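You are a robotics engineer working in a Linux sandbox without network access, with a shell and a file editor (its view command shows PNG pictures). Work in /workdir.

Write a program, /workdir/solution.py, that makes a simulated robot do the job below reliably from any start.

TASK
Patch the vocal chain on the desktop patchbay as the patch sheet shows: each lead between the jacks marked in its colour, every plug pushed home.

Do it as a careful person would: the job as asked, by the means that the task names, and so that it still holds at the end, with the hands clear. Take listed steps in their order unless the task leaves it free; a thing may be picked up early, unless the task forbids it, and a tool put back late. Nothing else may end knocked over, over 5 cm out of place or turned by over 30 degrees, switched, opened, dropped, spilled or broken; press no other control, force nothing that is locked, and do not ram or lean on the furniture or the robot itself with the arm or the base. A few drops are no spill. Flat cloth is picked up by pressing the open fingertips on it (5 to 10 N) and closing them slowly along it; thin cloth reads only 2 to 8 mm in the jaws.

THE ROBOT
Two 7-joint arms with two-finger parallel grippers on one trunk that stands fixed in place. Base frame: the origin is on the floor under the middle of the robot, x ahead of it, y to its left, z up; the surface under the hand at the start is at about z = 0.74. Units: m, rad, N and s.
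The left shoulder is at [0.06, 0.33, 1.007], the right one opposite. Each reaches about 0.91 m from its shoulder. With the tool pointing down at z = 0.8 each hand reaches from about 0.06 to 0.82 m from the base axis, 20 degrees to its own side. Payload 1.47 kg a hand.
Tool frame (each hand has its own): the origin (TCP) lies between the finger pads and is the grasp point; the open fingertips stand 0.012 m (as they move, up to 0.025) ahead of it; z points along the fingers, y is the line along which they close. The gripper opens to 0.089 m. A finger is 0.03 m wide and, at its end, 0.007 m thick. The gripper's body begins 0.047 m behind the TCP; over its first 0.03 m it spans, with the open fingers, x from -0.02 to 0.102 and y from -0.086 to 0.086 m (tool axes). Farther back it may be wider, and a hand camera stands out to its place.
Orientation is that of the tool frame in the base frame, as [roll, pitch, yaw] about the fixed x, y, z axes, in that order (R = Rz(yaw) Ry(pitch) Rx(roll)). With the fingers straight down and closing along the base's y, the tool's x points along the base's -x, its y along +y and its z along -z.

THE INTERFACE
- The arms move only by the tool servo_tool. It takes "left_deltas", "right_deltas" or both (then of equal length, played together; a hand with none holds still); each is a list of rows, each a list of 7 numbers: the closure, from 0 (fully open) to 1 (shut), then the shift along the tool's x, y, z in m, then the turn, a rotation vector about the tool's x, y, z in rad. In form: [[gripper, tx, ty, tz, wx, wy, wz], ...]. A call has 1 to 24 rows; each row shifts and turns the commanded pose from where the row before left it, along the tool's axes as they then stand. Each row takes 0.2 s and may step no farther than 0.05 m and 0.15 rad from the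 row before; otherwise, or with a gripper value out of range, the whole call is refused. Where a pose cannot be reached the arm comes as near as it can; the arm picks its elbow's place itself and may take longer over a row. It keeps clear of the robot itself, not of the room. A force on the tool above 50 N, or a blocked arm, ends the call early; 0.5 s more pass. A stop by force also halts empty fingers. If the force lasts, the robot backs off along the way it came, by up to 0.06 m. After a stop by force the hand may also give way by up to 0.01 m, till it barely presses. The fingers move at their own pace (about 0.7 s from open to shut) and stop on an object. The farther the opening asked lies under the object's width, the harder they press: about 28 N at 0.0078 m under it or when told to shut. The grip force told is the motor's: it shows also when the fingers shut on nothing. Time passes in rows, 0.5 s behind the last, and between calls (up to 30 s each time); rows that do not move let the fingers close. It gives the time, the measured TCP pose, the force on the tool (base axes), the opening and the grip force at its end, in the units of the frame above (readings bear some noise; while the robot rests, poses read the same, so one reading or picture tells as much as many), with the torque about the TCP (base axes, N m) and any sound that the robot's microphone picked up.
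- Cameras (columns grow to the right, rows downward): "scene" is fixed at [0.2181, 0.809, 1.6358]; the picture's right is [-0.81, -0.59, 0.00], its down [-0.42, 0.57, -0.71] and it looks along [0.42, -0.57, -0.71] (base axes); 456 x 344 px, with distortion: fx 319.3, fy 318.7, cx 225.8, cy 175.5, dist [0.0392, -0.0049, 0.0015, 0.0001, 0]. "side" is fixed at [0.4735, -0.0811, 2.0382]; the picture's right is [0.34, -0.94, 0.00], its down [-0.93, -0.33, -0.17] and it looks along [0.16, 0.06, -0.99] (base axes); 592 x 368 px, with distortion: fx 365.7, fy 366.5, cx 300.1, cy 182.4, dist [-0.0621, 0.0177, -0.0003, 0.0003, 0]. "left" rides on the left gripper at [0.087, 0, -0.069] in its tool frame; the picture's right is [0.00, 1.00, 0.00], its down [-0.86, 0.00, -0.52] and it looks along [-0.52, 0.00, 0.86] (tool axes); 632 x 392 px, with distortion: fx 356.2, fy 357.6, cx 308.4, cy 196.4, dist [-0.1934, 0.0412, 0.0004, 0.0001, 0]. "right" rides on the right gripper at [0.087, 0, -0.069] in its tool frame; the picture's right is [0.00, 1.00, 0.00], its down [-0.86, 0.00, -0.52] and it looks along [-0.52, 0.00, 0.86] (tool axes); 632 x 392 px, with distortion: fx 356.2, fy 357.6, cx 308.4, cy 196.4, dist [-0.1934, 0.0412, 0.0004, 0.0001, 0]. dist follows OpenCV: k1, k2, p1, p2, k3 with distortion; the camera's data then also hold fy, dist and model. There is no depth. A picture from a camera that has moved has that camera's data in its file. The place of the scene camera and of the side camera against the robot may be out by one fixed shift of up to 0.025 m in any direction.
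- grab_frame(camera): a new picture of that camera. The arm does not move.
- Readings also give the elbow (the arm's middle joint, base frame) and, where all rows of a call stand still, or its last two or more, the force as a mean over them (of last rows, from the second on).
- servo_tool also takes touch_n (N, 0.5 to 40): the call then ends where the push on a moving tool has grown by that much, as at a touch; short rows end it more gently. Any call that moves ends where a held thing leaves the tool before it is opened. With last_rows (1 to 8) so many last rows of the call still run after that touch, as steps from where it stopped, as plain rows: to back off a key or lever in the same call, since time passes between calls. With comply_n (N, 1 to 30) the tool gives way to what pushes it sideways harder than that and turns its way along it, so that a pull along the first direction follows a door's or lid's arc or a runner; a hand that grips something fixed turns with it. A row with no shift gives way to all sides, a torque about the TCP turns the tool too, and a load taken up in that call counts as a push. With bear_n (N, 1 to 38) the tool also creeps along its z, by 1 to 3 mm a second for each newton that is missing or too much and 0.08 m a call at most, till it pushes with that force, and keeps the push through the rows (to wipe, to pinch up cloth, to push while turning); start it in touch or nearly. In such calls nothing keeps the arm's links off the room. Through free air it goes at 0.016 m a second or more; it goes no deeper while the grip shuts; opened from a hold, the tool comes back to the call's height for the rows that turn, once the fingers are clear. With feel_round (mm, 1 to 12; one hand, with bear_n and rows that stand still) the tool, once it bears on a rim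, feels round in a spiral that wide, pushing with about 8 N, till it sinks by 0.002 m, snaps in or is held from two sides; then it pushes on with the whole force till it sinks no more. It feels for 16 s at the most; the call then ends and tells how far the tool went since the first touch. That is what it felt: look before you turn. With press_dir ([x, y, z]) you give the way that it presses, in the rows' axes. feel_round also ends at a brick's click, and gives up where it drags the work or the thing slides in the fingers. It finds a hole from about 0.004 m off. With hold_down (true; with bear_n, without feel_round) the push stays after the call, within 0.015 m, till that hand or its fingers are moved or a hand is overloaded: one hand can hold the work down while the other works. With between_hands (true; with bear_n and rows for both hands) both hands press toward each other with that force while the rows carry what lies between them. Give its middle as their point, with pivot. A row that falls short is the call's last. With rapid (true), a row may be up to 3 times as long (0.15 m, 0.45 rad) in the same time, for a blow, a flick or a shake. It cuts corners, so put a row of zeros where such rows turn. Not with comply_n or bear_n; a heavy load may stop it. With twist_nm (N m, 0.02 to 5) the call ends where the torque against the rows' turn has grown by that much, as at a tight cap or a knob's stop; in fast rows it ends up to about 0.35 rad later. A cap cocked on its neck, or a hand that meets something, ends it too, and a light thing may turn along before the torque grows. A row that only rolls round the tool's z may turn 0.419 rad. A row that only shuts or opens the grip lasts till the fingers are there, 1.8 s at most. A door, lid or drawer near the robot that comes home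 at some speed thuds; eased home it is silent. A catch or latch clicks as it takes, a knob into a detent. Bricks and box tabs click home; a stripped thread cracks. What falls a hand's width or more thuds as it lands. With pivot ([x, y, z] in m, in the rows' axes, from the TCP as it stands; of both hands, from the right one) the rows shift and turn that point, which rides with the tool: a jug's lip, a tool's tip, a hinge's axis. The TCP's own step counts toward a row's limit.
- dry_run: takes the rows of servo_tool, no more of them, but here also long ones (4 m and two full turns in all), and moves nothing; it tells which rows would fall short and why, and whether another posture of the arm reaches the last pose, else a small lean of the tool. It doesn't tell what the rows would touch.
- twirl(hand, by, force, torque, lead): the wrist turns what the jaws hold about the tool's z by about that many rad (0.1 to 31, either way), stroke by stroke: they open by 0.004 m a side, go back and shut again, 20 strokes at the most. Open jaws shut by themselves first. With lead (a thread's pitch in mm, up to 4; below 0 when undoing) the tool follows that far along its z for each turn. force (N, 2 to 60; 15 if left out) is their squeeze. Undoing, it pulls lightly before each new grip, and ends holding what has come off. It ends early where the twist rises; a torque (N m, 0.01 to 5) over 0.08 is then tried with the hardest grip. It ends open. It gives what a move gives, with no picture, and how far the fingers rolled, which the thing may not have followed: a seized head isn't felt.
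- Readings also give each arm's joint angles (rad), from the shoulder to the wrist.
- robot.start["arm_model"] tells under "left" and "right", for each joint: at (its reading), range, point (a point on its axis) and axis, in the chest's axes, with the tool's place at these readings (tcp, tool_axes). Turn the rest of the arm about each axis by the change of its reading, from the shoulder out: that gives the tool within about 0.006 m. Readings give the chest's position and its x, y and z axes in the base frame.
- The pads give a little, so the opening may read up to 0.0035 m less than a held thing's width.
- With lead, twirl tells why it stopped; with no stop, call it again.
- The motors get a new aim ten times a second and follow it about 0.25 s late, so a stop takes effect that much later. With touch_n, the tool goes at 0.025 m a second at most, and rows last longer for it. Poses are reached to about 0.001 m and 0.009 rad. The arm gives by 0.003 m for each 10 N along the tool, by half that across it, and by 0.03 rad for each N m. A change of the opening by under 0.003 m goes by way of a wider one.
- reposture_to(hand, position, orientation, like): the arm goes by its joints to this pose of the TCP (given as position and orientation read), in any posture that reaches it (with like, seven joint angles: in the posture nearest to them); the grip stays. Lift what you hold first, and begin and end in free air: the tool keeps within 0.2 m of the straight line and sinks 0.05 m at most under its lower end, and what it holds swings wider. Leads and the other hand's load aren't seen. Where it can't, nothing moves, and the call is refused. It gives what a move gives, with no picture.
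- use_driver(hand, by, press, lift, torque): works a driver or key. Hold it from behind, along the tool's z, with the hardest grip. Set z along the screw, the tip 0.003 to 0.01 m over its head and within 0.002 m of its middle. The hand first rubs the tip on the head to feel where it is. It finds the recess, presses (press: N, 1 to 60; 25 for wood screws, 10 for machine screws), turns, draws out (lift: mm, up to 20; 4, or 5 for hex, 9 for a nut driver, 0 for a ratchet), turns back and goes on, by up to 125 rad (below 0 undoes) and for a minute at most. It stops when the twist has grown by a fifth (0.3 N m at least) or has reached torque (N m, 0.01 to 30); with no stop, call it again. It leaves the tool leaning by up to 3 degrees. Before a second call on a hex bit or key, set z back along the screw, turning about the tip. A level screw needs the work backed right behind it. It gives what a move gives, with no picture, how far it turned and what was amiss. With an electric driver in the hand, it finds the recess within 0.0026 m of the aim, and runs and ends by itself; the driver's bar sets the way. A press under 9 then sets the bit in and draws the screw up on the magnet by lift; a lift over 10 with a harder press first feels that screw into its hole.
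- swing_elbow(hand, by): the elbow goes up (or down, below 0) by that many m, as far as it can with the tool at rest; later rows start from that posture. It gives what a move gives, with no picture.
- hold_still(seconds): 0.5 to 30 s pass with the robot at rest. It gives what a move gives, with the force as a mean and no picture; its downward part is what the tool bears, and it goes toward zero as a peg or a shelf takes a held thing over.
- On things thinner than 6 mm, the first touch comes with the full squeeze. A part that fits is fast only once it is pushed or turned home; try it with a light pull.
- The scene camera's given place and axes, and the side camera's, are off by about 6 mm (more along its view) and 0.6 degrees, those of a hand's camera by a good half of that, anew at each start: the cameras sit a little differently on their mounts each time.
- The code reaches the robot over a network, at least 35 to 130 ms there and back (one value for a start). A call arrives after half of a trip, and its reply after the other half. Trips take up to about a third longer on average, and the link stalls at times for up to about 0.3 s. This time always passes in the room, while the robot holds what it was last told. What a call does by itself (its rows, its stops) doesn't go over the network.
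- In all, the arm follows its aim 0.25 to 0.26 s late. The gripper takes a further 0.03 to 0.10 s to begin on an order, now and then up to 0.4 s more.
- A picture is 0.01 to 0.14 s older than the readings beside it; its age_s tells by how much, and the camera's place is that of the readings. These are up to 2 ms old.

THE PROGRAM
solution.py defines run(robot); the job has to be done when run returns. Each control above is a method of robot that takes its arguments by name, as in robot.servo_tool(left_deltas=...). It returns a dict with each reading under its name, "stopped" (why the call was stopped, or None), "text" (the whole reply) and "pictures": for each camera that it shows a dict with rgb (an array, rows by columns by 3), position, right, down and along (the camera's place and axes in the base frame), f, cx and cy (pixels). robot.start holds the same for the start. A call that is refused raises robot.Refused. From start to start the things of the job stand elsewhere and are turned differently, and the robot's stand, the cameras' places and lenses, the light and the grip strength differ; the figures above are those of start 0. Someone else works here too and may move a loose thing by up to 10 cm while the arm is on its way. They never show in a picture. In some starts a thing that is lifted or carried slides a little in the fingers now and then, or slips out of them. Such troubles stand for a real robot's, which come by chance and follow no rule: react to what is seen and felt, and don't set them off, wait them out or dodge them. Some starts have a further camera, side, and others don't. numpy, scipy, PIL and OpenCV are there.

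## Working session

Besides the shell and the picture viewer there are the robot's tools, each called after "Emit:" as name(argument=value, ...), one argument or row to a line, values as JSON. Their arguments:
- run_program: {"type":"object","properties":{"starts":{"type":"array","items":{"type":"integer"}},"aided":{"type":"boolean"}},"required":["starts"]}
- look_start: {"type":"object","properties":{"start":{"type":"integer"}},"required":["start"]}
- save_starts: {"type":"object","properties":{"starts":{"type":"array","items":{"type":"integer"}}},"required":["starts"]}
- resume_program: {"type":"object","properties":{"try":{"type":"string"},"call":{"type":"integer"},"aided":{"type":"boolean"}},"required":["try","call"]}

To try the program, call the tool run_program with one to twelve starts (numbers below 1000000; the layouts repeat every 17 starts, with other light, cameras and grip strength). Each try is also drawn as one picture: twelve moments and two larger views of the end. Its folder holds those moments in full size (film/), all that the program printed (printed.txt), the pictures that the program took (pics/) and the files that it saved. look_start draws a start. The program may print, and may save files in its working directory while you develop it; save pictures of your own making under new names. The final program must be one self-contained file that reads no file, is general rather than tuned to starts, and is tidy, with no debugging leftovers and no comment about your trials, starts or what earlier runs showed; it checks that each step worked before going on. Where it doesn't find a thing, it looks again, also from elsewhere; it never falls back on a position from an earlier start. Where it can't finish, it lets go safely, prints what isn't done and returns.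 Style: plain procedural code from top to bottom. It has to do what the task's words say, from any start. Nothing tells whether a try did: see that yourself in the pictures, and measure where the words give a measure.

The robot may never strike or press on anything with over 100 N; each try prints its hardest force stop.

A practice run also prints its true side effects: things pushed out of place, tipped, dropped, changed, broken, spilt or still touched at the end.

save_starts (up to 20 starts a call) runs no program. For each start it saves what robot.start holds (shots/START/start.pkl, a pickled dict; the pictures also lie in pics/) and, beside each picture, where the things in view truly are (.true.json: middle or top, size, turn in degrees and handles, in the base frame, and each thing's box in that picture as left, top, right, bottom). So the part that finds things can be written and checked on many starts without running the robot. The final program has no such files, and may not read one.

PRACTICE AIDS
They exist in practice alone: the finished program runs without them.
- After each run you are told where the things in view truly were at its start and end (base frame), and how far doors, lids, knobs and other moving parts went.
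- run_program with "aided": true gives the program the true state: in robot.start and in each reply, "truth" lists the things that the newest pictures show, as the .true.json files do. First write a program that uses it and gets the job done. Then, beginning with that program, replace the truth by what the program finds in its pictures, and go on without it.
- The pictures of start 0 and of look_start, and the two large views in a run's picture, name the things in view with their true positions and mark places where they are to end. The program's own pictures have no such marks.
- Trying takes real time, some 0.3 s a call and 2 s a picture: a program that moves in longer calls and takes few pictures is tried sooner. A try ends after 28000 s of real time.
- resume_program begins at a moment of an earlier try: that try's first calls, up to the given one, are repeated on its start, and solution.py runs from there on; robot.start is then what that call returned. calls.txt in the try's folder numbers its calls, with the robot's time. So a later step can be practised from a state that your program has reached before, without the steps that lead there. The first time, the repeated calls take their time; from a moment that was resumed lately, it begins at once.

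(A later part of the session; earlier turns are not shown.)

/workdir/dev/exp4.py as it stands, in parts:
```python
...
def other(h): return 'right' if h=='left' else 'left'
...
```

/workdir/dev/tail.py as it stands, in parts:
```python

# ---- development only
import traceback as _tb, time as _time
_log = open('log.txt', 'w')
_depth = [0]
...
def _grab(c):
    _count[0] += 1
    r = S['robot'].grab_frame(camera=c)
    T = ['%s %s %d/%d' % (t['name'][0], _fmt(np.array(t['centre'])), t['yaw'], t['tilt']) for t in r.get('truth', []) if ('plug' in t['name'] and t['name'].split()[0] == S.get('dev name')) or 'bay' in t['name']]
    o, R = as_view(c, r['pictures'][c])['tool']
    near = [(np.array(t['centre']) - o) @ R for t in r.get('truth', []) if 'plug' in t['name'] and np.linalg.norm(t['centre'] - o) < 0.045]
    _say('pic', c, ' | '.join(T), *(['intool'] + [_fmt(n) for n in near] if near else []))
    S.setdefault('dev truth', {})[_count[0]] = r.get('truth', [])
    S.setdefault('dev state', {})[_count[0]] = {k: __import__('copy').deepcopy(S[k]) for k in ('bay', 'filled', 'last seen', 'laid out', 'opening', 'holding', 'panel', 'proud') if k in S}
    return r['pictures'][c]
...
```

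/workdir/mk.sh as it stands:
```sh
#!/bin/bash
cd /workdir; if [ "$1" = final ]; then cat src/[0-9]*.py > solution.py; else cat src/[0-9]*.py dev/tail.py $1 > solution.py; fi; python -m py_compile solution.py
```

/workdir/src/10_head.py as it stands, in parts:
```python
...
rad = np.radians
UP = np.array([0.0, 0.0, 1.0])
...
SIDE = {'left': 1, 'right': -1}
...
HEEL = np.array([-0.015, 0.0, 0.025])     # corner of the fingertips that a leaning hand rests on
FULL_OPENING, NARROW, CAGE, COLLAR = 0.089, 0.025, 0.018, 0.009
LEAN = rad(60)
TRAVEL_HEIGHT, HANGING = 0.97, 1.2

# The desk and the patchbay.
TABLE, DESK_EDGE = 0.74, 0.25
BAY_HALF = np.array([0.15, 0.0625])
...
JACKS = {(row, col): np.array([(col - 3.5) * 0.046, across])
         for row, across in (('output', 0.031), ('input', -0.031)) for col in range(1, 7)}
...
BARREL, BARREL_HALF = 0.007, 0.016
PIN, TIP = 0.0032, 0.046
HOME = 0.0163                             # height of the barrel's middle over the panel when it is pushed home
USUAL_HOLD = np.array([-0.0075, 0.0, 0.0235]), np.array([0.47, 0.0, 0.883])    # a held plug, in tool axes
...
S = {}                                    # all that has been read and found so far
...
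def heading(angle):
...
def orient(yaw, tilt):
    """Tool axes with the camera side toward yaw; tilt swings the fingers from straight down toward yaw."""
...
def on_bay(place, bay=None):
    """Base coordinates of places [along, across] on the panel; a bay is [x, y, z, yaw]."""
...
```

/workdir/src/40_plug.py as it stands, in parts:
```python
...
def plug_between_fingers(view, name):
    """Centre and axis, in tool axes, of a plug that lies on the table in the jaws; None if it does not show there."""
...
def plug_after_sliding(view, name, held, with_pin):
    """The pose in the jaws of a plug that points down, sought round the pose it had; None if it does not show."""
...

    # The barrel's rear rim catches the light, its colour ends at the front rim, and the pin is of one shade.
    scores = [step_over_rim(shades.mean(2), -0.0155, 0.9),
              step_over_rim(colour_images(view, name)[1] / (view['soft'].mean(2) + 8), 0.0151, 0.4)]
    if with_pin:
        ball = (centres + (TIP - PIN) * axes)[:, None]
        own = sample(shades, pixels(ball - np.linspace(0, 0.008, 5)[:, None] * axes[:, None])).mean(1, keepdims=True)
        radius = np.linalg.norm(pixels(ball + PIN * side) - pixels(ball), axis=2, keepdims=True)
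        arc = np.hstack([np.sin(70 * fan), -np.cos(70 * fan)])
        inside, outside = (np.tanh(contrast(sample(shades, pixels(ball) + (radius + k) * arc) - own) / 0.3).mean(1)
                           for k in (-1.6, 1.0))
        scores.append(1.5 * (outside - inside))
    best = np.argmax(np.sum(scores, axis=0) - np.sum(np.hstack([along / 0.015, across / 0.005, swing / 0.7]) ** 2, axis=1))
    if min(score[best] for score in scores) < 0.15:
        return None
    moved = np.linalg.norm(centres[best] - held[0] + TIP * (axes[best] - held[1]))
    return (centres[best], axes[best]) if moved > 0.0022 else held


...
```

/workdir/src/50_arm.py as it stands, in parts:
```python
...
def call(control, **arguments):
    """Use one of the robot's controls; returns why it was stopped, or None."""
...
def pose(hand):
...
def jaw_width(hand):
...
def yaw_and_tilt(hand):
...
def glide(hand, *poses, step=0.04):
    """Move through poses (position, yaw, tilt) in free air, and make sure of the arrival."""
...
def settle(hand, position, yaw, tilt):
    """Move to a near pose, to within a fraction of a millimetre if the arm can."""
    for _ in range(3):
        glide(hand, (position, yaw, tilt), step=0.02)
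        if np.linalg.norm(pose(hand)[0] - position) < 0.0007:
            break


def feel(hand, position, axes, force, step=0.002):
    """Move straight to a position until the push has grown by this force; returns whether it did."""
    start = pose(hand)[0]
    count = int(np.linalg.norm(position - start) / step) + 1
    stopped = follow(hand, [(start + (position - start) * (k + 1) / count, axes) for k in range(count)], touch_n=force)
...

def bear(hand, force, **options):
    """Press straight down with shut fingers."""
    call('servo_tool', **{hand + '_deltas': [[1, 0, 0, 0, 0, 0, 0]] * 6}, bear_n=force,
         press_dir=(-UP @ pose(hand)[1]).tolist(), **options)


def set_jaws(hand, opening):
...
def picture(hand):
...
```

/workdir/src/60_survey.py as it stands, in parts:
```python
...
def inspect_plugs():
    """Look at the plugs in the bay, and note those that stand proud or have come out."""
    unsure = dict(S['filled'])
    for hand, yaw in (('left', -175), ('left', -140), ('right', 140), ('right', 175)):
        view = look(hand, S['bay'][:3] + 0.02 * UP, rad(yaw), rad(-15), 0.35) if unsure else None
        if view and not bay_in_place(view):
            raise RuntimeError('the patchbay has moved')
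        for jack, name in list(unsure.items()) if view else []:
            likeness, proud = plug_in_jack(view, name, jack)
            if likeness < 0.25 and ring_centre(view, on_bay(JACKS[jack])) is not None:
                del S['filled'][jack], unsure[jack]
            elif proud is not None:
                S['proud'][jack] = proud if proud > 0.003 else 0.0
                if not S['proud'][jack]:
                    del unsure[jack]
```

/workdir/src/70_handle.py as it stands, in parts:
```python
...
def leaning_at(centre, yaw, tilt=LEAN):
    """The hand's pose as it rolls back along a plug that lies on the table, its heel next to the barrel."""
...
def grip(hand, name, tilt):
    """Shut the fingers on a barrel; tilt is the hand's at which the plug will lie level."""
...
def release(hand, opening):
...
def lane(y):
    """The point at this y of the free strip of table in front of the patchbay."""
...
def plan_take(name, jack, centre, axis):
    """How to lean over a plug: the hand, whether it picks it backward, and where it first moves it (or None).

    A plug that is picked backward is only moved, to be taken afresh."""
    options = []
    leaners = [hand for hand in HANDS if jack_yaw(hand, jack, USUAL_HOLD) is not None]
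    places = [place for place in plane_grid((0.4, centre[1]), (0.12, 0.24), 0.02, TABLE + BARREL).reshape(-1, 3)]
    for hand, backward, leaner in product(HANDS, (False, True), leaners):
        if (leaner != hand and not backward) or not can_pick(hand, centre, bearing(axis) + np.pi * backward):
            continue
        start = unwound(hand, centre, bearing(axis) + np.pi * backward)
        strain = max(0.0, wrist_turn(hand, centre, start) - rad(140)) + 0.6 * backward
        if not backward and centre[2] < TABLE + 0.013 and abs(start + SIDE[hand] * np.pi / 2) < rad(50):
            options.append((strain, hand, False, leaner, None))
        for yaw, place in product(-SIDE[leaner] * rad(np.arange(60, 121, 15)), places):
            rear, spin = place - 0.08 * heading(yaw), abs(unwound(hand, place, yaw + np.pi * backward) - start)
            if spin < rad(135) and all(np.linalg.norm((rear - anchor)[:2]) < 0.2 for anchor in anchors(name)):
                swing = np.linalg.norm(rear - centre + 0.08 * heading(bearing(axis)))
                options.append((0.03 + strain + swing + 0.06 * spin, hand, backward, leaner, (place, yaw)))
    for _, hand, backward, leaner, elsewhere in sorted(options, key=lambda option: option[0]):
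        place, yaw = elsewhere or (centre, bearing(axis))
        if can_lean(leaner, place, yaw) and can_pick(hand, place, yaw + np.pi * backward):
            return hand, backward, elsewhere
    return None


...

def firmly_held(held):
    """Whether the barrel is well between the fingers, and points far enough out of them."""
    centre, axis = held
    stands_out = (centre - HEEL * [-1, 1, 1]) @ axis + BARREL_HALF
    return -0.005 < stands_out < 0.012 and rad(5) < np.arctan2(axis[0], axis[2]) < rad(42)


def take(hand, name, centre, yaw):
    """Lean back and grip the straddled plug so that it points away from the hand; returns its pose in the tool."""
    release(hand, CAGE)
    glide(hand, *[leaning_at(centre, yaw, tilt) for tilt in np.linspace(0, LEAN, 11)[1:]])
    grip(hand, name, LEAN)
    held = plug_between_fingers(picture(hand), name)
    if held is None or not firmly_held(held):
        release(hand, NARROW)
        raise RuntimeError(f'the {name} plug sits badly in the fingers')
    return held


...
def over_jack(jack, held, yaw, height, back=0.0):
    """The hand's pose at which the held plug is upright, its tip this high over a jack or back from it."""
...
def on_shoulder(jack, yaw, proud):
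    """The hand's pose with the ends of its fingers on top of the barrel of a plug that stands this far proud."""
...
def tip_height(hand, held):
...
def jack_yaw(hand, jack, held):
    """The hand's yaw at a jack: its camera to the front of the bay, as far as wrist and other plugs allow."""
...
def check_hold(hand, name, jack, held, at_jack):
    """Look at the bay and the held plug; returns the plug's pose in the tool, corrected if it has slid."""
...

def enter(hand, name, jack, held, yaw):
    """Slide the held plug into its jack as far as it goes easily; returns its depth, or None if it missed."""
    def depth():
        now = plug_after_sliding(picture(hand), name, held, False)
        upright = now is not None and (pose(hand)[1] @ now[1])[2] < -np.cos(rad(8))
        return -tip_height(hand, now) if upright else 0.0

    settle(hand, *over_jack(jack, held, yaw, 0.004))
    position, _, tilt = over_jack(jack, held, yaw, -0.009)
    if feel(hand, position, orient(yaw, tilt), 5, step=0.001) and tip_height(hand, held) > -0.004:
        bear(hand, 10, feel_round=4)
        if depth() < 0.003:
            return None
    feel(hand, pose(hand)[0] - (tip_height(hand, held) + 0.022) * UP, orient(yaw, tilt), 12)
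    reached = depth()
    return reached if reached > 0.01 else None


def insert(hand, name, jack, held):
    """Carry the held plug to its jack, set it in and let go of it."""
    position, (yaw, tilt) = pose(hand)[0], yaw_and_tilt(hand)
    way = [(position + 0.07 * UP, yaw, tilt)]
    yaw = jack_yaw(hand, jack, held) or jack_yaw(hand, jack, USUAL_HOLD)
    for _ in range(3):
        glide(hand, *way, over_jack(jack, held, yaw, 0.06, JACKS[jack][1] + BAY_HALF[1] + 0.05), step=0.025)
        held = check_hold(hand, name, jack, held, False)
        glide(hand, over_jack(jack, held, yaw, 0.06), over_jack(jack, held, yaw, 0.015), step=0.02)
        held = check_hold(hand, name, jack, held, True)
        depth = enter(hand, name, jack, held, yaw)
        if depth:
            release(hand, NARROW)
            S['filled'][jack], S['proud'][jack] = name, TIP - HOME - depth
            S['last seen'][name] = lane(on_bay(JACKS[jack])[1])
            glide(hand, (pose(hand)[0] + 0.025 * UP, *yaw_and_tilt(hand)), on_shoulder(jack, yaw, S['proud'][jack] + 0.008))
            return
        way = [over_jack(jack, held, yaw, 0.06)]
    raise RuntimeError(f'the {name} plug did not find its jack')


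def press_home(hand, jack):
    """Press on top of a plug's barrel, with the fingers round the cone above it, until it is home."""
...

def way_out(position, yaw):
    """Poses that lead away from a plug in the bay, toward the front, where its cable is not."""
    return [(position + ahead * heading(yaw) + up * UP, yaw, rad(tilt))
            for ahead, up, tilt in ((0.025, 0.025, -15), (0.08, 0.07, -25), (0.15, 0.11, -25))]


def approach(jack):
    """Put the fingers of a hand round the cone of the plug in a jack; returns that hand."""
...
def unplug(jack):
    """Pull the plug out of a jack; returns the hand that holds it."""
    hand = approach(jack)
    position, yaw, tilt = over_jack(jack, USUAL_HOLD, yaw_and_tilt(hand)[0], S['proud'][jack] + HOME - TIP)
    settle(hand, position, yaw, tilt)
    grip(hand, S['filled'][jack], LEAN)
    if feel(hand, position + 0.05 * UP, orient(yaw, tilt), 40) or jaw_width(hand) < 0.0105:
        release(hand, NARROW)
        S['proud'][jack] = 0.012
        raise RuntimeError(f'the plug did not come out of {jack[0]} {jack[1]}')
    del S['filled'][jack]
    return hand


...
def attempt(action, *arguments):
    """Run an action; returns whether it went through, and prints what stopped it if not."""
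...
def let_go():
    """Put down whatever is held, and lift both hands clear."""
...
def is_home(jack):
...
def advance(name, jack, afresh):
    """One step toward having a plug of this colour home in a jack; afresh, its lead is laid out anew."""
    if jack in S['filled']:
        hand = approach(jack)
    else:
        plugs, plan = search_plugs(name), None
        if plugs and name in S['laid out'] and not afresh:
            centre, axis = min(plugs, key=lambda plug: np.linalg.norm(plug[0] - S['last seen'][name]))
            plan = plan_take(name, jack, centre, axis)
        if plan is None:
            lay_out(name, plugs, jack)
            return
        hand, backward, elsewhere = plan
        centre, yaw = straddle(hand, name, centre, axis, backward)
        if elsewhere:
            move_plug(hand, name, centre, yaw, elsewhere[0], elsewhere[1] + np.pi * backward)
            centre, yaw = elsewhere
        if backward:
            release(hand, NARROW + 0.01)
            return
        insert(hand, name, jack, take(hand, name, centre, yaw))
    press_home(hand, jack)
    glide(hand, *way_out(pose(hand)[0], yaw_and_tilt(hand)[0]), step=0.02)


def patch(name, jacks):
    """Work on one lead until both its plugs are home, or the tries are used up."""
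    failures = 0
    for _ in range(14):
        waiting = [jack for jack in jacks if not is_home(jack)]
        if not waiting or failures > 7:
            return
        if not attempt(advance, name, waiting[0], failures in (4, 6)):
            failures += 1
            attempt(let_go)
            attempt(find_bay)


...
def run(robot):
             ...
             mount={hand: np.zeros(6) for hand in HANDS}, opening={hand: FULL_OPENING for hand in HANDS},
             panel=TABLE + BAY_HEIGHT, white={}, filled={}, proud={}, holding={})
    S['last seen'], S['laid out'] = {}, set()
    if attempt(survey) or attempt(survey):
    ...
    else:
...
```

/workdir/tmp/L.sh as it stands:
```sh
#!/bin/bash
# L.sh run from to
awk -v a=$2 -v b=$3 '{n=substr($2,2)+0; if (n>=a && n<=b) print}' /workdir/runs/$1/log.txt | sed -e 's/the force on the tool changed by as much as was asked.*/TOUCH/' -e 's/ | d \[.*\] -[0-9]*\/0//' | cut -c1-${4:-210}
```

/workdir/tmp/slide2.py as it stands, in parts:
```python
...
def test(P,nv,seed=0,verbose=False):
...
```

```bash
cd /workdir; cat > tmp/t3.py <<'EOF'
exec(open('/workdir/tmp/slide2.py').read().rsplit('if __name__',1)[0])
base=dict(own=0.003,arc=45,c=0.25,pw=1,i=-1.6,o=1.0,w=1.5)
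test(base,1,0,True)
for s in (1,2): test(base,1,s); test({**base,'own':0.008,'c':0.3},1,s); test({**base,'arc':35},1,s); test({**base,'w':2.5},1,s)
EOF
python tmp/t3.py
```

```text
52
016_start1 96 purple -0.5 take -0.2 [0.72 0.55 1.19]
016_start1 140 purple -0.6 take -0.3 [0.77 0.5  0.9 ]
016_start1 200 green -1.1 take -0.8 [0.82 0.64 1.1 ]
016_start1 264 green -1.1 take -0.9 [0.74 0.56 0.87]
016_start1 337 yellow -0.3 take -0.7 [0.82 0.83 1.02]
016_start1 381 yellow 0.6 take 0.5 [0.68 0.8  0.9 ]
016_start1 455 red -0.3 take -0.7 [0.79 0.68 0.87]
016_start1 528 red -2.0 take -1.1 [0.8  0.88 1.13]
016_start9 94 purple -2.0 take 4.6 [0.76 0.47 1.  ]
016_start9 144 purple -1.1 take 0.5 [0.73 0.6  0.74]
016_start9 206 green -0.0 take -0.1 [0.75 0.65 0.89]
016_start9 249 green -0.5 take -0.5 [0.71 0.35 0.81]
016_start9 316 yellow -1.2 take -0.7 [0.68 0.76 0.93]
016_start9 358 yellow -0.5 take 0.2 [0.66 0.78 0.69]
016_start9 439 red -0.0 take 0.2 [0.78 0.76 0.79]
016_start9 512 red 0.4 take -0.2 [0.56 0.81 0.9 ]
016_start10 96 purple -1.4 take -0.9 [0.66 0.53 0.81]
016_start10 137 purple 0.3 take -1.6 [0.6  0.35 0.84]
016_start10 199 green -1.3 take -0.7 [0.8  0.55 1.09]
016_start10 241 green -0.3 take -0.1 [0.73 0.46 0.78]
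016_start10 296 yellow -0.4 take -1.5 [0.71 0.75 0.36]
016_start10 341 yellow -1.3 take -0.7 [0.69 0.8  1.12]
016_start10 544 red -1.3 take -2.7 [0.75 0.84 0.98]
016_start10 590 red 1.0 take 1.9 [0.73 0.77 0.77]
016_start14 95 purple -0.9 take -0.7 [0.79 0.48 1.06]
016_start14 139 purple -0.2 take -0.3 [0.69 0.48 0.72]
016_start14 766 yellow -0.6 take -0.4 [0.71 0.81 0.98]
016_start14 809 yellow 0.3 take -0.9 [0.81 0.71 0.98]
016_start14 1096 purple -1.0 take -2.1 [0.61 0.59 0.78]
016_start14 1199 purple -1.9 take 0.0 [0.76 0.51 1.02]
016_start14 1244 purple -0.3 take -0.5 [0.73 0.46 0.6 ]
016_start14 1287 green -0.7 take -0.1 [0.77 0.56 0.77]
016_start14 1814 green 0.7 take 0.2 [0.66 0.58 0.89]
016_start14 1870 green -12.2 take -5.2 [0.81 0.45 0.82]
016_start14 1929 green -0.2 take 0.4 [0.65 0.58 0.94]
016_start14 1975 green -1.4 take -0.6 [0.72 0.56 0.56]
016_start15 93 purple -0.6 take -0.4 [0.79 0.56 1.08]
016_start15 135 purple -0.6 take -1.0 [0.58 0.48 0.7 ]
016_start15 207 green -1.7 take -1.1 [0.77 0.56 0.82]
016_start15 250 green 0.7 take 0.3 [0.8  0.58 1.01]
016_start15 313 yellow 0.4 take -0.0 [0.75 0.76 0.87]
016_start15 360 yellow 0.6 take -0.1 [0.67 0.76 0.81]
016_start15 426 red -0.8 take -1.2 [0.74 0.8  0.67]
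016_start15 469 red 0.7 take -0.0 [0.64 0.82 0.95]
016_start16 95 purple 0.3 take 0.7 [0.75 0.57 1.06]
016_start16 139 purple 1.0 take 1.2 [0.71 0.63 0.84]
016_start16 205 green -1.1 take -1.1 [0.82 0.64 1.09]
016_start16 248 green 0.8 take 1.3 [0.77 0.59 0.98]
016_start16 314 yellow -0.2 take -0.3 [0.76 0.81 0.75]
016_start16 357 yellow 0.7 take 0.4 [0.66 0.8  0.86]
016_start16 424 red -1.4 take -0.8 [0.75 0.83 1.06]
016_start16 466 red 0.5 take 0.6 [0.8  0.84 0.89]
1 {'own': 0.003, 'arc': 45, 'c': 0.25, 'pw': 1, 'i': -1.6, 'o': 1.0, 'w': 1.5} median -0.47 mad 0.73 worst [-12.2  -2.   -2.    0.8   1.    1. ] min [0.56 0.35 0.36]
1 {'own': 0.003, 'arc': 45, 'c': 0.25, 'pw': 1, 'i': -1.6, 'o': 1.0, 'w': 1.5} median -0.35 mad 0.66 worst [-12.2  -2.2  -2.2   0.9   1.    1.1] min [0.6  0.34 0.36]
1 {'own': 0.008, 'arc': 45, 'c': 0.3, 'pw': 1, 'i': -1.6, 'o': 1.0, 'w': 1.5} median -0.22 mad 0.66 worst [-12.2  -2.2  -2.2   1.    1.2   1.5] min [0.59 0.34 0.37]
1 {'own': 0.003, 'arc': 35, 'c': 0.25, 'pw': 1, 'i': -1.6, 'o': 1.0, 'w': 1.5} median -0.35 mad 0.66 worst [-12.2  -2.2  -2.2   0.9   1.    1.1] min [0.57 0.34 0.41]
1 {'own': 0.003, 'arc': 45, 'c': 0.25, 'pw': 1, 'i': -1.6, 'o': 1.0, 'w': 2.5} median -0.35 mad 0.66 worst [-12.2  -2.2  -1.8   0.9   1.    1.1] min [0.57 0.34 0.6 ]
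1 {'own': 0.003, 'arc': 45, 'c': 0.25, 'pw': 1, 'i': -1.6, 'o': 1.0, 'w': 1.5} median -0.36 mad 0.70 worst [-12.2  -2.2  -1.9   1.    1.    1. ] min [0.49 0.38 0.36]
1 {'own': 0.008, 'arc': 45, 'c': 0.3, 'pw': 1, 'i': -1.6, 'o': 1.0, 'w': 1.5} median -0.28 mad 0.58 worst [-12.2  -1.9  -1.8   1.    1.    1.4] min [0.49 0.38 0.39]
1 {'own': 0.003, 'arc': 35, 'c': 0.25, 'pw': 1, 'i': -1.6, 'o': 1.0, 'w': 1.5} median -0.42 mad 0.52 worst [-12.2  -2.2  -1.9   1.    1.    1. ] min [0.49 0.38 0.4 ]
1 {'own': 0.003, 'arc': 45, 'c': 0.25, 'pw': 1, 'i': -1.6, 'o': 1.0, 'w': 2.5} median -0.36 mad 0.69 worst [-12.6  -2.2  -1.9   1.    1.    1. ] min [0.49 0.38 0.6 ]
```

```bash
cd /workdir; f(){ tmp/L.sh $1 $2 $3 200 | grep -E "servo|pic" | sed -e 's/ q \[[^]]*\]//' -e 's/^ *[0-9.]* //' -e 's/  */ /g' | cut -c1-170; echo; }; f 016_start1 268 274; f 016_start10 141 148; f 016_start10 345 352; f 016_start16 470 477; f 016_start16 252 259
```

```text
#268 pic left g [0.626 0.097 0.847] -109/1 | g [0.556 0.009 0.801] -98/0 intool [-0.0065 0.0001 0.0261]
#269 . servo l 1 [0.6035 0.0942 0.8536] [-173 -29] F [0.8, 0.3, 0.4] w 0.0138 
#270 . servo l 1 [0.6035 0.0942 0.8532] [-173 -29] F [0.1, -0.2, -0.1] w 0.0138 
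#271 . servo l 1 [0.6041 0.094 0.8542] [-173 -29] F [0.3, 0.9, 0.4] w 0.0138 
#272 . servo l 14 {'touch_n': 5} [0.6042 0.0935 0.8473] [-173 -29] F [0.8, 1.0, 0.5] w 0.0138 stopped in row 11 (left hand): TOUCH
#273 . servo l 6 {'bear_n': 10} [0.6038 0.095 0.8294] [-173 -30] F [0.5, -1.0, 0.3] w 0.0138 stopped in row 6 (left hand): it sank and bears again, or is h
#274 pic left g [0.623 0.097 0.811] -109/0 | g [0.556 0.009 0.801] -98/0 intool [-0.0071 0 0.0261]

#141 pic right p [0.592 -0.082 0.8] -92/0 | p [0.616 0.027 0.845] -45/4 intool [-0.0055 0.0006 0.0274]
#142 . servo r 1 [0.597 0.027 0.8557] [182 -28] F [-1.0, -0.7, 0.3] w 0.0135 
#143 . servo r 1 [0.5968 0.0257 0.8545] [182 -29] F [-0.7, -0.3, -0.7] w 0.0135 
#144 . servo r 1 [0.5971 0.0258 0.8559] [182 -28] F [0.0, -0.8, 0.1] w 0.0135 
#145 . servo r 14 {'touch_n': 5} [0.5973 0.0258 0.8494] [182 -29] F [0.6, -0.4, 0.9] w 0.0135 stopped in row 12 (right hand): TOUCH
#146 . servo r 6 {'bear_n': 10} [0.5948 0.0258 0.8314] [182 -32] F [0.3, -1.3, 0.4] w 0.0135 stopped in row 6 (right hand): it sank and bears again, or
#147 pic right p [0.592 -0.082 0.8] -92/0 | p [0.615 0.026 0.811] -45/0 intool [-0.0062 0.0001 0.0272]
#148 . servo r 2 {'touch_n': 12} [0.5965 0.0253 0.8323] [182 -29] F [0.4, -0.7, 5.3] w 0.0135 

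#345 pic left y [0.522 0.088 0.8] -72/0 | y [0.598 0.068 0.846] -42/1 intool [-0.0052 0.0004 0.0259]
#346 . servo l 1 [0.5844 0.0632 0.8564] [-158 -21] F [-0.9, -0.3, 1.0] w 0.014 
#347 . servo l 1 [0.5851 0.0625 0.855] [-158 -21] F [0.0, 0.5, 0.1] w 0.014 
#348 . servo l 1 [0.5849 0.0626 0.8563] [-158 -21] F [-1.1, -0.6, -0.6] w 0.014 
#349 . servo l 14 {'touch_n': 5} [0.5846 0.0614 0.8508] [-158 -21] F [-1.2, 1.9, 0.4] w 0.014 stopped in row 10 (left hand): TOUCH
#350 . servo l 6 {'bear_n': 10} [0.5834 0.0631 0.8328] [-158 -22] F [0.8, 0.7, -0.2] w 0.014 stopped in row 6 (left hand): it sank and bears again, or i
#351 pic left y [0.523 0.088 0.8] -72/1 | y [0.597 0.069 0.811] -42/0 intool [-0.0052 0.001 0.026]
#352 . servo l 2 {'touch_n': 12} [0.5841 0.0631 0.833] [-157 -21] F [-1.1, 2.6, 5.5] w 0.014 

#470 pic left r [0.616 0.011 0.847] -130/2 | r [0.545 -0.07 0.8] -100/0 intool [-0.0068 -0.0002 0.0278]
#471 . servo l 1 [0.6002 0.0114 0.8559] [-177 -29] F [0.1, 0.1, 1.3] w 0.0139 
#472 . servo l 1 [0.6008 0.0102 0.8545] [-178 -29] F [0.0, 0.1, -0.4] w 0.0139 
#473 . servo l 1 [0.5997 0.0109 0.8557] [-178 -29] F [-1.1, 1.1, -0.5] w 0.0139 
#474 . servo l 14 {'touch_n': 5} [0.6009 0.0098 0.8495] [-178 -29] F [0.3, 0.0, 0.7] w 0.0139 stopped in row 12 (left hand): TOUCH
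#475 . servo l 6 {'bear_n': 10} [0.5989 0.0104 0.833] [-177 -30] F [0.5, 0.1, -0.6] w 0.0139 stopped in row 6 (left hand): it sank and bears again, or 
#476 pic left r [0.619 0.012 0.812] -130/1 | r [0.545 -0.07 0.8] -100/0 intool [-0.0065 -0 0.0283]
#477 . servo l 3 {'touch_n': 12} [0.5996 0.0108 0.8332] [-177 -29] F [-0.9, 2.6, 5.2] w 0.0139 

#252 pic right g [0.615 -0.03 0.844] -98/2 | g [0.538 -0.116 0.8] -100/0 intool [-0.0091 0.0001 0.0251]
#253 . servo r 1 [0.592 -0.0306 0.8512] [172 -26] F [-0.4, -0.1, 0.8] w 0.014 
#254 . servo r 1 [0.5938 -0.0301 0.8529] [172 -25] F [-0.7, -0.5, -0.7] w 0.014 
#255 . servo r 1 [0.593 -0.0289 0.8523] [172 -26] F [0.6, -0.8, 0.4] w 0.014 
#256 . servo r 14 {'touch_n': 5} [0.5916 -0.0295 0.8488] [172 -26] F [0.1, -0.7, 0.7] w 0.014 stopped in row 8 (right hand): TOUCH
#257 . servo r 6 {'bear_n': 10} [0.5921 -0.0295 0.8297] [172 -27] F [0.4, -0.6, 0.3] w 0.014 stopped in row 6 (right hand): it sank and bears again, or is
#258 pic right g [0.612 -0.032 0.811] -99/1 | g [0.538 -0.116 0.8] -100/0 intool [-0.0095 0 0.0256]
#259 . servo r 3 {'touch_n': 12} [0.5929 -0.0299 0.8301] [172 -26] F [-0.4, -1.5, 6.4] w 0.014 
```

```bash
cd /workdir; for r in runs/016_start{1,9,15,16}; do echo $r; grep -E "bear_n': (24|32)|> press_home" $r/log.txt | sed -e 's/ q \[[^]]*\]//' -e 's/^ *[0-9.]* //' -e 's/  */ /g' -e 's/chest axes.*//' -e 's/. servo//' | cut -c1-130; grep -i -E "hardest|force stop" $r/printed.txt; done
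```

```text
runs/016_start1
#107 > press_home (right, (input, 6))
#113  r 6 {'bear_n': 24} [0.5438 -0.0822 0.8553] [177 -11] F [0.5, -0.1, 9.9] w 0.008 
#114  r 6 {'bear_n': 32} [0.5436 -0.0822 0.8501] [177 -12] F [-3.5, -2.4, 30.6] w 0.008 heard: snap
#150 > press_home (left, (output, 4))
#155  l 6 {'bear_n': 24} [0.6107 0.0062 0.8507] [-183 -11] F [-0.8, -2.8, 9.4] w 0.0084 heard: snap
#210 > press_home (left, (input, 4))
#215  l 6 {'bear_n': 24} [0.5484 0.0088 0.8515] [-183 -11] F [0.6, -0.9, 8.4] w 0.0084 heard: snap
#278 > press_home (left, (output, 2))
#284  l 6 {'bear_n': 24} [0.6151 0.0959 0.8499] [-173 -11] F [0.0, -0.7, 9.4] w 0.0085 heard: snap
#350 > press_home (right, (input, 2))
#356  r 6 {'bear_n': 24} [0.5534 0.1014 0.85] [177 -11] F [-0.4, 0.9, 9.8] w 0.0083 heard: snap
#393 > press_home (left, (output, 3))
#400  l 6 {'bear_n': 24} [0.6147 0.0488 0.86] [-173 -11] F [-3.1, 2.6, 21.1] w 0.0086 
#401  l 6 {'bear_n': 32} [0.6122 0.0493 0.8519] [-173 -12] F [-4.2, 1.3, 31.0] w 0.0086 
#407 > press_home (left, (output, 3))
#414  l 6 {'bear_n': 24} [0.6139 0.0498 0.8502] [-173 -11] F [-3.1, 2.9, 22.3] w 0.0084 heard: snap
#465 > press_home (left, (input, 3))
#470  l 6 {'bear_n': 24} [0.5508 0.0547 0.8519] [-183 -10] F [0.3, -0.3, 9.2] w 0.0082 
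#471  l 6 {'bear_n': 32} [0.5506 0.0546 0.8498] [-184 -11] F [-1.5, 1.8, 30.6] w 0.0082 heard: snap
#541 > press_home (right, (output, 1))
#548  r 6 {'bear_n': 24} [0.6188 0.1445 0.8596] [177 -11] F [-3.8, -2.0, 20.0] w 0.0084 
#549  r 6 {'bear_n': 32} [0.6172 0.1435 0.8496] [177 -12] F [-3.2, -1.7, 29.4] w 0.0084 heard: snap
runs/016_start9
#106 > press_home (right, (input, 6))
#112  r 6 {'bear_n': 24} [0.5757 -0.1772 0.8502] [165 -10] F [-4.8, -1.0, 19.9] w 0.0086 heard: snap
#156 > press_home (left, (output, 4))
#161  l 6 {'bear_n': 24} [0.6597 -0.1065 0.8601] [-184 -11] F [-3.4, 3.8, 17.7] w 0.0087 
#162  l 6 {'bear_n': 32} [0.6583 -0.1054 0.8496] [-184 -12] F [-4.2, 2.8, 30.3] w 0.0087 heard: snap
#218 > press_home (left, (input, 4))
#225  l 6 {'bear_n': 24} [0.5999 -0.0905 0.8505] [-184 -11] F [-1.9, 2.8, 16.0] w 0.0086 heard: snap
#261 > press_home (right, (output, 2))
#268  r 6 {'bear_n': 24} [0.6805 -0.0149 0.85] [165 -11] F [-0.7, 0.7, 9.7] w 0.0083 heard: snap
#328 > press_home (right, (input, 2))
#333  r 6 {'bear_n': 24} [0.6234 0.0005 0.8514] [166 -11] F [-1.0, -2.6, 10.7] w 0.0083 heard: snap
#334  r 6 {'bear_n': 32} [0.6229 0.0005 0.8503] [166 -12] F [-1.9, -2.3, 30.6] w 0.0083 
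#368 > press_home (left, (output, 3))
#375  l 6 {'bear_n': 24} [0.6711 -0.0622 0.8617] [-184 -11] F [-4.5, 2.9, 21.5] w 0.0085 
#376  l 6 {'bear_n': 32} [0.669 -0.0614 0.8526] [-184 -12] F [-4.9, 3.3, 30.0] w 0.0085 
#385 > press_home (right, (output, 3))
#391  r 6 {'bear_n': 24} [0.6688 -0.0586 0.8531] [166 -11] F [-4.3, -1.5, 21.4] w 0.0084 
#392  r 6 {'bear_n': 32} [0.6664 -0.0591 0.8494] [166 -12] F [-0.7, -0.1, 0.4] w 0.0084 stopped in row 6 (right hand): the force o
#449 > press_home (left, (input, 3))
#454  l 6 {'bear_n': 24} [0.6088 -0.0457 0.8508] [-185 -11] F [0.6, 0.4, 9.4] w 0.0085 stops so far: 1, the hardest at 50 N
#524 > press_home (right, (output, 1))
#529  r 6 {'bear_n': 24} [0.6928 0.0308 0.8598] [165 -11] F [-5.3, -2.1, 21.1] w 0.0083 stops so far: 1, the hardest at 50 N
#530  r 6 {'bear_n': 32} [0.6911 0.0305 0.8496] [165 -12] F [-4.4, -2.7, 30.3] w 0.0083 stops so far: 1, the hardest at 50 N
runs/016_start15
#104 > press_home (right, (input, 6))
#109  r 6 {'bear_n': 24} [0.56 -0.1282 0.8502] [161 -11] F [-2.1, -0.9, 13.1] w 0.0085 heard: snap
#155 > press_home (left, (output, 4))
#160  l 6 {'bear_n': 24} [0.6526 -0.0665 0.8547] [-180 -10] F [-1.7, 1.7, 10.9] w 0.0083 
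#161  l 6 {'bear_n': 32} [0.6524 -0.0663 0.85] [-180 -12] F [-3.3, 1.5, 29.0] w 0.0083 heard: snap
#218 > press_home (left, (input, 4))
#223  l 6 {'bear_n': 24} [0.5912 -0.0438 0.8536] [-190 -11] F [-1.7, -0.3, 11.9] w 0.0085 
#224  l 6 {'bear_n': 32} [0.5906 -0.0436 0.8495] [-190 -12] F [-1.8, 2.1, 29.8] w 0.0085 heard: snap
#261 > press_home (right, (output, 2))
#267  r 6 {'bear_n': 24} [0.6826 0.0234 0.85] [160 -11] F [-2.3, -1.4, 15.1] w 0.0083 heard: snap
#326 > press_home (right, (input, 2))
#333  r 6 {'bear_n': 24} [0.6253 0.0446 0.8504] [160 -11] F [-0.9, -1.4, 10.9] w 0.0086 heard: snap
#373 > press_home (left, (output, 3))
#380  l 6 {'bear_n': 24} [0.6669 -0.0236 0.8502] [-180 -11] F [-3.4, 1.0, 14.3] w 0.0083 heard: snap
#438 > press_home (left, (input, 3))
#444  l 6 {'bear_n': 24} [0.6092 -0.002 0.8506] [-181 -11] F [-2.6, 2.7, 14.5] w 0.0083 heard: snap
#482 > press_home (right, (output, 1))
#492  r 6 {'bear_n': 24} [0.6936 0.0664 0.8505] [160 -11] F [-0.9, 2.4, 12.2] w 0.008 heard: snap
runs/016_start16
#105 > press_home (right, (input, 6))
#111  r 6 {'bear_n': 24} [0.5171 -0.2042 0.8537] [162 -11] F [0.4, -0.2, 8.5] w 0.0087 
#112  r 6 {'bear_n': 32} [0.5172 -0.2042 0.8495] [162 -11] F [-1.1, -0.6, 28.9] w 0.0087 heard: snap
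#152 > press_home (left, (output, 4))
#158  l 6 {'bear_n': 24} [0.5941 -0.1241 0.8531] [-188 -11] F [0.3, 1.8, 10.5] w 0.0084 
#159  l 6 {'bear_n': 32} [0.5937 -0.1241 0.8501] [-188 -12] F [-2.2, 4.0, 29.4] w 0.0084 heard: snap
#217 > press_home (left, (input, 4))
#222  l 6 {'bear_n': 24} [0.5314 -0.1141 0.8518] [-188 -11] F [0.5, -1.0, 9.2] w 0.0084 
#223  l 6 {'bear_n': 32} [0.5308 -0.1148 0.8499] [-187 -12] F [-2.4, 1.9, 30.1] w 0.0084 heard: snap
#263 > press_home (right, (output, 2))
#270  r 6 {'bear_n': 24} [0.6046 -0.0321 0.8499] [172 -11] F [-1.0, -0.2, 11.1] w 0.0084 heard: snap
#326 > press_home (right, (input, 2))
#333  r 6 {'bear_n': 24} [0.5435 -0.0234 0.8501] [173 -11] F [-3.9, -0.8, 20.2] w 0.0084 heard: snap
#370 > press_home (right, (output, 3))
#375  r 6 {'bear_n': 24} [0.5987 -0.0776 0.8504] [172 -10] F [-0.1, 0.6, 9.2] w 0.0083 heard: snap
#436 > press_home (left, (input, 3))
#442  l 6 {'bear_n': 24} [0.5366 -0.0696 0.8498] [-187 -11] F [-4.5, 2.7, 17.6] w 0.0086 heard: snap
#480 > press_home (left, (output, 1))
#487  l 6 {'bear_n': 24} [0.6116 0.0111 0.8597] [-178 -12] F [-3.5, 1.8, 20.0] w 0.0085 
#488  l 6 {'bear_n': 32} [0.6099 0.012 0.8496] [-178 -12] F [-2.7, 1.7, 29.8] w 0.0085 heard: snap
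```

```bash
cd /workdir; cp -r src tmp/src_v3; python - <<'EOF'
import re
def sub(path, old, new):
    s=open(path).read(); assert s.count(old)==1, (path, old[:60], s.count(old)); open(path,'w').write(s.replace(old,new))
P='src/40_plug.py'
sub(P,"arc = np.hstack([np.sin(70 * fan), -np.cos(70 * fan)])","arc = np.hstack([np.sin(45 * fan), -np.cos(45 * fan)])")
sub(P,"""    moved = np.linalg.norm(centres[best] - held[0] + TIP * (axes[best] - held[1]))
    return (centres[best], axes[best]) if moved > 0.0022 else held""",
"""    moved = np.linalg.norm(centres[best] - held[0] + (TIP if with_pin else 0.01) * (axes[best] - held[1]))
    return (centres[best], axes[best]) if moved > 0.002 else held""")

P='src/10_head.py'
sub(P,"TRAVEL_HEIGHT, HANGING = 0.97, 1.2\n","TRAVEL_HEIGHT, HANGING = 0.97, 1.2\nPATIENCE = 3000                           # seconds after which no new step is begun\n")

P='src/50_arm.py'
sub(P,'''def bear(hand, force, **options):
    """Press straight down with shut fingers."""
    call('servo_tool', **{hand + '_deltas': [[1, 0, 0, 0, 0, 0, 0]] * 6}, bear_n=force,
         press_dir=(-UP @ pose(hand)[1]).tolist(), **options)''',
'''def bear(hand, force):
    """Press straight down with shut fingers, giving way sideways."""
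    call('servo_tool', **{hand + '_deltas': [[1, 0, 0, 0, 0, 0, 0]] * 8}, bear_n=force, comply_n=2,
         press_dir=(-UP @ pose(hand)[1]).tolist())''')

P='src/60_survey.py'
sub(P,"""            elif proud is not None:
                S['proud'][jack] = proud if proud > 0.003 else 0.0
                if not S['proud'][jack]:
                    del unsure[jack]""",
"""            elif proud is not None and proud > 0.003:
                seen_proud[jack] = proud
            elif proud is not None:
                del unsure[jack]
    S['proud'].update({jack: proud for jack, proud in seen_proud.items() if jack in unsure})""")
sub(P,"    unsure = dict(S['filled'])\n","    unsure, seen_proud = dict(S['filled']), {}\n")

P='src/70_handle.py'
sub(P,"""    A plug that is picked backward is only moved, to be taken afresh.\"\"\"
    options = []
""","""    A plug that is picked backward is only moved, to be taken afresh. A lead's second plug is best brought in from
    the far side of its first, or else the cable loops across the jack.\"\"\"
    options = []
    beyond = sum(jack[1] - other[1] for other, colour in S['filled'].items() if colour == name)
""")
sub(P,"rad(140)) + 0.6 * backward\n","rad(140)) + 0.6 * backward + (SIDE[leaner] * beyond > 0)\n")
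sub(P,'''def firmly_held(held):
    """Whether the barrel is well between the fingers, and points far enough out of them."""
    centre, axis = held
    stands_out = (centre - HEEL * [-1, 1, 1]) @ axis + BARREL_HALF
    return -0.005 < stands_out < 0.012 and rad(5) < np.arctan2(axis[0], axis[2]) < rad(42)
''','''def stands_out(held):
    """How far the barrel of a plug between the fingers reaches past their foremost corner."""
    return (held[0] - HEEL * [-1, 1, 1]) @ held[1] + BARREL_HALF


def firmly_held(held):
    """Whether the barrel is well between the fingers, and points far enough out of them."""
    return held is not None and -0.006 < stands_out(held) < 0.012 and rad(5) < np.arctan2(*held[1][::2]) < rad(44)
''')
sub(P,'''    grip(hand, name, LEAN)
    held = plug_between_fingers(picture(hand), name)
    if held is None or not firmly_held(held):
        release(hand, NARROW)''','''    for _ in range(3):
        seen = plug_between_fingers(picture(hand), name)
        if seen is None or -0.002 < stands_out(seen) < 0.006:
            break
        centre = centre + (stands_out(seen) - 0.002) * heading(yaw)
        glide(hand, leaning_at(centre, yaw), step=0.005)
    grip(hand, name, LEAN)
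    held = plug_between_fingers(picture(hand), name)
    if not firmly_held(held):
        release(hand, NARROW)''')
sub(P,"    if held is None or not firmly_held(held):\n        raise RuntimeError(f'the {name} plug has slid","    if not firmly_held(held):\n        raise RuntimeError(f'the {name} plug has slid")
s=open(P).read()
a=s.index("def enter("); b=s.index("def way_out(")
s=s[:a]+'''def enter(hand, name, jack, held, yaw):
    """Slide the held plug into its jack as far as it goes easily; returns its depth, or None if it missed.

    Where the tip meets the panel it is lifted and tried a little farther on: dragged, it would swing in the fingers."""
    aim, _, tilt = over_jack(jack, held, yaw, 0.004)
    for ahead, aside in ((0, 0), (-3, 0), (3, 0), (0, -2.5), (0, 2.5), (-6, 0), (6, 0)):
        position = aim + 0.001 * (ahead * heading(yaw) + aside * heading(yaw + np.pi / 2))
        settle(hand, position, yaw, tilt)
        if not feel(hand, position - 0.014 * UP, orient(yaw, tilt), 9, step=0.001) or tip_height(hand, held) < -0.005:
            feel(hand, pose(hand)[0] - (tip_height(hand, held) + 0.022) * UP, orient(yaw, tilt), 12)
            now = plug_after_sliding(picture(hand), name, held, False)
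            upright = now is not None and (pose(hand)[1] @ now[1])[2] < -np.cos(rad(12))
            return -tip_height(hand, now) if upright and tip_height(hand, now) < -0.01 else None
    return None


def insert(hand, name, jack, held):
    """Carry the held plug to its jack, set it in and let go of it."""
    position, (yaw, tilt) = pose(hand)[0], yaw_and_tilt(hand)
    way = [(position + 0.07 * UP, yaw, tilt)]
    yaw = jack_yaw(hand, jack, held) or jack_yaw(hand, jack, USUAL_HOLD)
    for last in (False, False, True):
        glide(hand, *way, over_jack(jack, held, yaw, 0.06, JACKS[jack][1] + BAY_HALF[1] + 0.05), step=0.025)
        held = check_hold(hand, name, jack, held, False)
        glide(hand, over_jack(jack, held, yaw, 0.06), over_jack(jack, held, yaw, 0.015), step=0.02)
        steady = check_hold(hand, name, jack, held, True) is held
        depth = enter(hand, name, jack, held, yaw) if steady or last else None
        if depth:
            release(hand, NARROW)
            S['filled'][jack], S['proud'][jack], S['presses'][jack] = name, TIP - HOME - depth, 0
            S['last seen'][name] = lane(on_bay(JACKS[jack])[1])
            glide(hand, (pose(hand)[0] + 0.025 * UP, *yaw_and_tilt(hand)), on_shoulder(jack, yaw, S['proud'][jack] + 0.008))
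            return
        way = [(pose(hand)[0] + 0.03 * UP, *yaw_and_tilt(hand)), over_jack(jack, held, yaw, 0.06)]
    raise RuntimeError(f'the {name} plug did not find its jack')


def press_home(hand, jack):
    """Press on top of a plug's barrel, with the fingers round the cone above it, until it is home; then withdraw."""
    name, (yaw, _) = S['filled'][jack], yaw_and_tilt(hand)
    S['presses'][jack] += 1
    settle(hand, *on_shoulder(jack, yaw, S['proud'][jack] + 0.006))
    set_jaws(hand, COLLAR)
    home, _, tilt = on_shoulder(jack, yaw, 0.0)
    feel(hand, home - 0.002 * UP, orient(yaw, tilt), 4, step=0.001)
    set_jaws(hand, 0.0)
    there = jaw_width(hand) > 0.006
    for force in (24, 31) if there else ():
        bear(hand, force)
        proud = pose(hand)[0][2] - home[2]
        S['proud'][jack] = 0.0 if abs(proud) < 0.0013 and jaw_width(hand) < 0.011 else max(proud, 0.012)
        if not S['proud'][jack]:
            break
    set_jaws(hand, NARROW)
    glide(hand, *way_out(pose(hand)[0], yaw), step=0.02)
    if not there:
        del S['filled'][jack]
    if not is_home(jack):
        raise RuntimeError(f'the {name} plug did not go home' if there else f'the {name} plug did not stay in its jack')


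'''+s[b:]
open(P,'w').write(s)
sub(P,'''    if jack in S['filled']:
        hand = approach(jack)
    else:
        plugs, plan''','''    if jack in S['filled'] and S['presses'][jack] > 1:
        unplug(jack)
        let_go()
    elif jack in S['filled']:
        press_home(approach(jack), jack)
    else:
        plugs, plan''')
sub(P,'''        if backward:
            release(hand, NARROW + 0.01)
            return
        insert(hand, name, jack, take(hand, name, centre, yaw))
    press_home(hand, jack)
    glide(hand, *way_out(pose(hand)[0], yaw_and_tilt(hand)[0]), step=0.02)
''','''        if backward:
            release(hand, NARROW + 0.01)
        else:
            insert(hand, name, jack, take(hand, name, centre, yaw))
            press_home(hand, jack)
''')
sub(P,'''    failures = 0
    for _ in range(14):
        waiting = [jack for jack in jacks if not is_home(jack)]
        if not waiting or failures > 7:
            return
        if not attempt(advance, name, waiting[0], failures in (4, 6)):
            failures += 1
            attempt(let_go)
''','''    failures, afresh = 0, False
    for _ in range(30):
        waiting = [jack for jack in jacks if not is_home(jack)]
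        if not waiting or failures > 13 or S['reading']['t'] > PATIENCE:
            return
        if attempt(advance, name, waiting[0], afresh):
            afresh = False
        else:
            failures += 1
            afresh = failures % 4 == 0
            attempt(let_go)
''')
sub(P,"filled={}, proud={}, holding={})","filled={}, proud={}, presses={}, holding={})")
sub(P,'''        S['proud'][jack] = 0.012
        raise RuntimeError(f'the plug did not come out''','''        S['proud'][jack], S['presses'][jack] = 0.012, 0
        raise RuntimeError(f'the plug did not come out''')
sub(P,"""        S['proud'][jack] = 0.0 if abs(proud) < 0.0013 and jaw_width(hand) < 0.011 else max(proud, 0.012)
        if not S['proud'][jack]:
            break
""","""        if abs(proud) < 0.0013 and jaw_width(hand) < 0.011:
            S['proud'][jack], S['presses'][jack] = 0.0, 0
            break
        S['proud'][jack] = max(proud, 0.002)
""")
sub('dev/tail.py',"'holding', 'panel', 'proud')","'holding', 'panel', 'proud', 'presses')")
sub('dev/tail.py',"# ---- development only\n","# ---- development only\nPATIENCE = 1250\n")
EOF
./mk.sh; sed -n '/^def approach/,/^def attempt/p' src/70_handle.py; tmp/L.sh 016_start14 253 272 190 | sed -e 's/ q \[[^]]*\]//' | grep -v bay_in
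```

```text
def approach(jack):
    """Put the fingers of a hand round the cone of the plug in a jack; returns that hand."""
    for hand in sorted(HANDS, key=lambda h: -SIDE[h] * on_bay(JACKS[jack])[1]):
        yaw = jack_yaw(hand, jack, USUAL_HOLD)
        if yaw is not None:
            goal = on_shoulder(jack, yaw, S['proud'][jack] + 0.008)
            way = way_out(goal[0], yaw)[::-1]
            park(OTHER[hand])
            rise(hand, TRAVEL_HEIGHT)
            S['opening'][hand] = NARROW
            travel(hand, *way[0])
            if not bay_in_place(picture(hand)):
                raise RuntimeError('the patchbay has moved')
            glide(hand, *way[1:], goal, step=0.015)
            return hand
    raise RuntimeError(f'no hand can get at {jack[0]} {jack[1]}')


def unplug(jack):
    """Pull the plug out of a jack; returns the hand that holds it."""
    hand = approach(jack)
    position, yaw, tilt = over_jack(jack, USUAL_HOLD, yaw_and_tilt(hand)[0], S['proud'][jack] + HOME - TIP)
    settle(hand, position, yaw, tilt)
    grip(hand, S['filled'][jack], LEAN)
    if feel(hand, position + 0.05 * UP, orient(yaw, tilt), 40) or jaw_width(hand) < 0.0105:
        release(hand, NARROW)
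        S['proud'][jack], S['presses'][jack] = 0.012, 0
        raise RuntimeError(f'the plug did not come out of {jack[0]} {jack[1]}')
    del S['filled'][jack]
    return hand


# ---------------------------------------------------------------- the job

def attempt(action, *arguments):
 373.3 #253      pic left p [0.502 -0.107 0.8] -106/0 | p [0.388 -0.043 0.75] -63/96
 373.3 #253      = loose_plugs (purple) -> (([0.3967 -0.0394 0.7531], [-0.8214 -0.3841 0.4216]), ([0.5058 -0.0116 0.7536], [-0.9578 -0.1677 -0.2335]))
 373.3 #253    < search_plugs (([0.3967 -0.0394 0.7531], [-0.8214 -0.3841 0.4216]), ([0.5058 -0.0116 0.7536], [-0.9578 -0.1677 -0.2335])) cpu 0.3
 373.3 #253    > lay_out (purple, (([0.3967 -0.0394 0.7531], [-0.8214 -0.3841 0.4216]), ([0.5058 -0.0116 0.7536], [-0.9578 -0.1677 -0.2335])), (output, 4))
 373.3 #253      > unplug ((input, 6))
 373.3 #253        > approach ((input, 6))
 375.9 #254          . repos l 0  [0.42 0.5511 1.08] [-30 -0] F [-0.1, -0.9, -0.3] w 0.0884  
 376.9 #255          . servo l 2  [0.4204 0.5489 1.08] [-30 -0] F [0.7, -0.1, 0.4] w 0.0884  
 379.2 #256          . repos r 0  [0.3562 -0.0457 0.969] [157 -25] F [-1.2, 0.7, -1.2] w 0.0888  
 380.6 #257          . servo r 2  [0.3579 -0.0469 0.9694] [157 -25] F [-0.5, -0.1, 0.0] w 0.0247  
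 380.6 #258          pic right p [0.502 -0.107 0.8] -106/0 | p [0.388 -0.043 0.75] -63/96
 384.1 #259          . servo r 14  [0.4963 -0.1055 0.8575] [157 -10] F [-1.1, 0.1, 0.9] w 0.0247  
 384.1 #259        < approach right cpu 0.1
 385.3 #260        . servo r 3  [0.4856 -0.1013 0.8265] [157 -28] F [0.5, -0.3, -0.5] w 0.0247  
 386.0 #261        . servo r 1  [0.4864 -0.1004 0.828] [157 -28] F [-0.2, 0.1, 0.4] w 0.0247  
 386.8 #262        . servo r 1  [0.4847 -0.1007 0.8269] [157 -28] F [0.6, 0.0, -0.1] w 0.0247  
 387.8 #263        . servo r 1  [0.4848 -0.1006 0.827] [157 -28] F [0.6, -0.1, 1.5] w 0.0137  
 393.1 #264        . servo r 24 {'touch_n': 40} [0.4847 -0.0994 0.8742] [157 -28] F [-0.7, -0.4, -0.4] w 0.0137  
 394.2 #265        . servo r 2 {'touch_n': 40} [0.4852 -0.1013 0.8764] [157 -28] F [-0.2, 0.0, -0.5] w 0.0137  
 394.2 #265      < unplug right cpu 0.1
 399.8 #266      . servo r 24  [0.4031 -0.1207 1.226] [118 35] F [-0.1, -0.5, -0.8] w 0.0137  
 401.7 #267      . servo r 6  [0.3696 -0.118 1.2] [90 60] F [0.3, 0.5, -1.4] w 0.0137  
 408.7 #269      . servo r 24  [0.3694 0.1697 0.8284] [90 60] F [0.0, -0.1, 0.2] w 0.0137  
 409.9 #270      . servo r 3  [0.37 0.2063 0.783] [90 60] F [0.2, -0.2, 0.4] w 0.0137  
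 412.2 #271      . servo r 9 {'touch_n': 4} [0.3708 0.2064 0.7665] [90 60] F [0.2, 0.5, 1.9] w 0.0137  
 413.4 #272      . servo r 1  [0.3699 0.2064 0.7653] [90 60] F [-2.1, -0.6, 2.1] w 0.0347  
 413.4 #272  > advance (purple, (input, 6), True)
 413.4 #272    > search_plugs (purple)
```

```bash
cd /workdir; python - <<'EOF'
def sub(path, old, new):
    s=open(path).read(); assert s.count(old)==1, (path, old[:60], s.count(old)); open(path,'w').write(s.replace(old,new))
P='src/70_handle.py'
sub(P,"""        proud = pose(hand)[0][2] - home[2]
        if abs(proud) < 0.0013 and jaw_width(hand) < 0.011:
            S['proud'][jack], S['presses'][jack] = 0.0, 0
            break
        S['proud'][jack] = max(proud, 0.002)
""","""        proud = pose(hand)[0][2] - home[2]
        on_top = proud > -0.002 and jaw_width(hand) < 0.011
        S['proud'][jack] = proud if on_top else 0.012
        if on_top and proud < 0.0013:
            S['proud'][jack], S['presses'][jack] = 0.0, 0
            break
""")
EOF
./mk.sh; python -m pyflakes solution.py 2>&1 | head
```

```text
python3.13: No module named pyflakes
```

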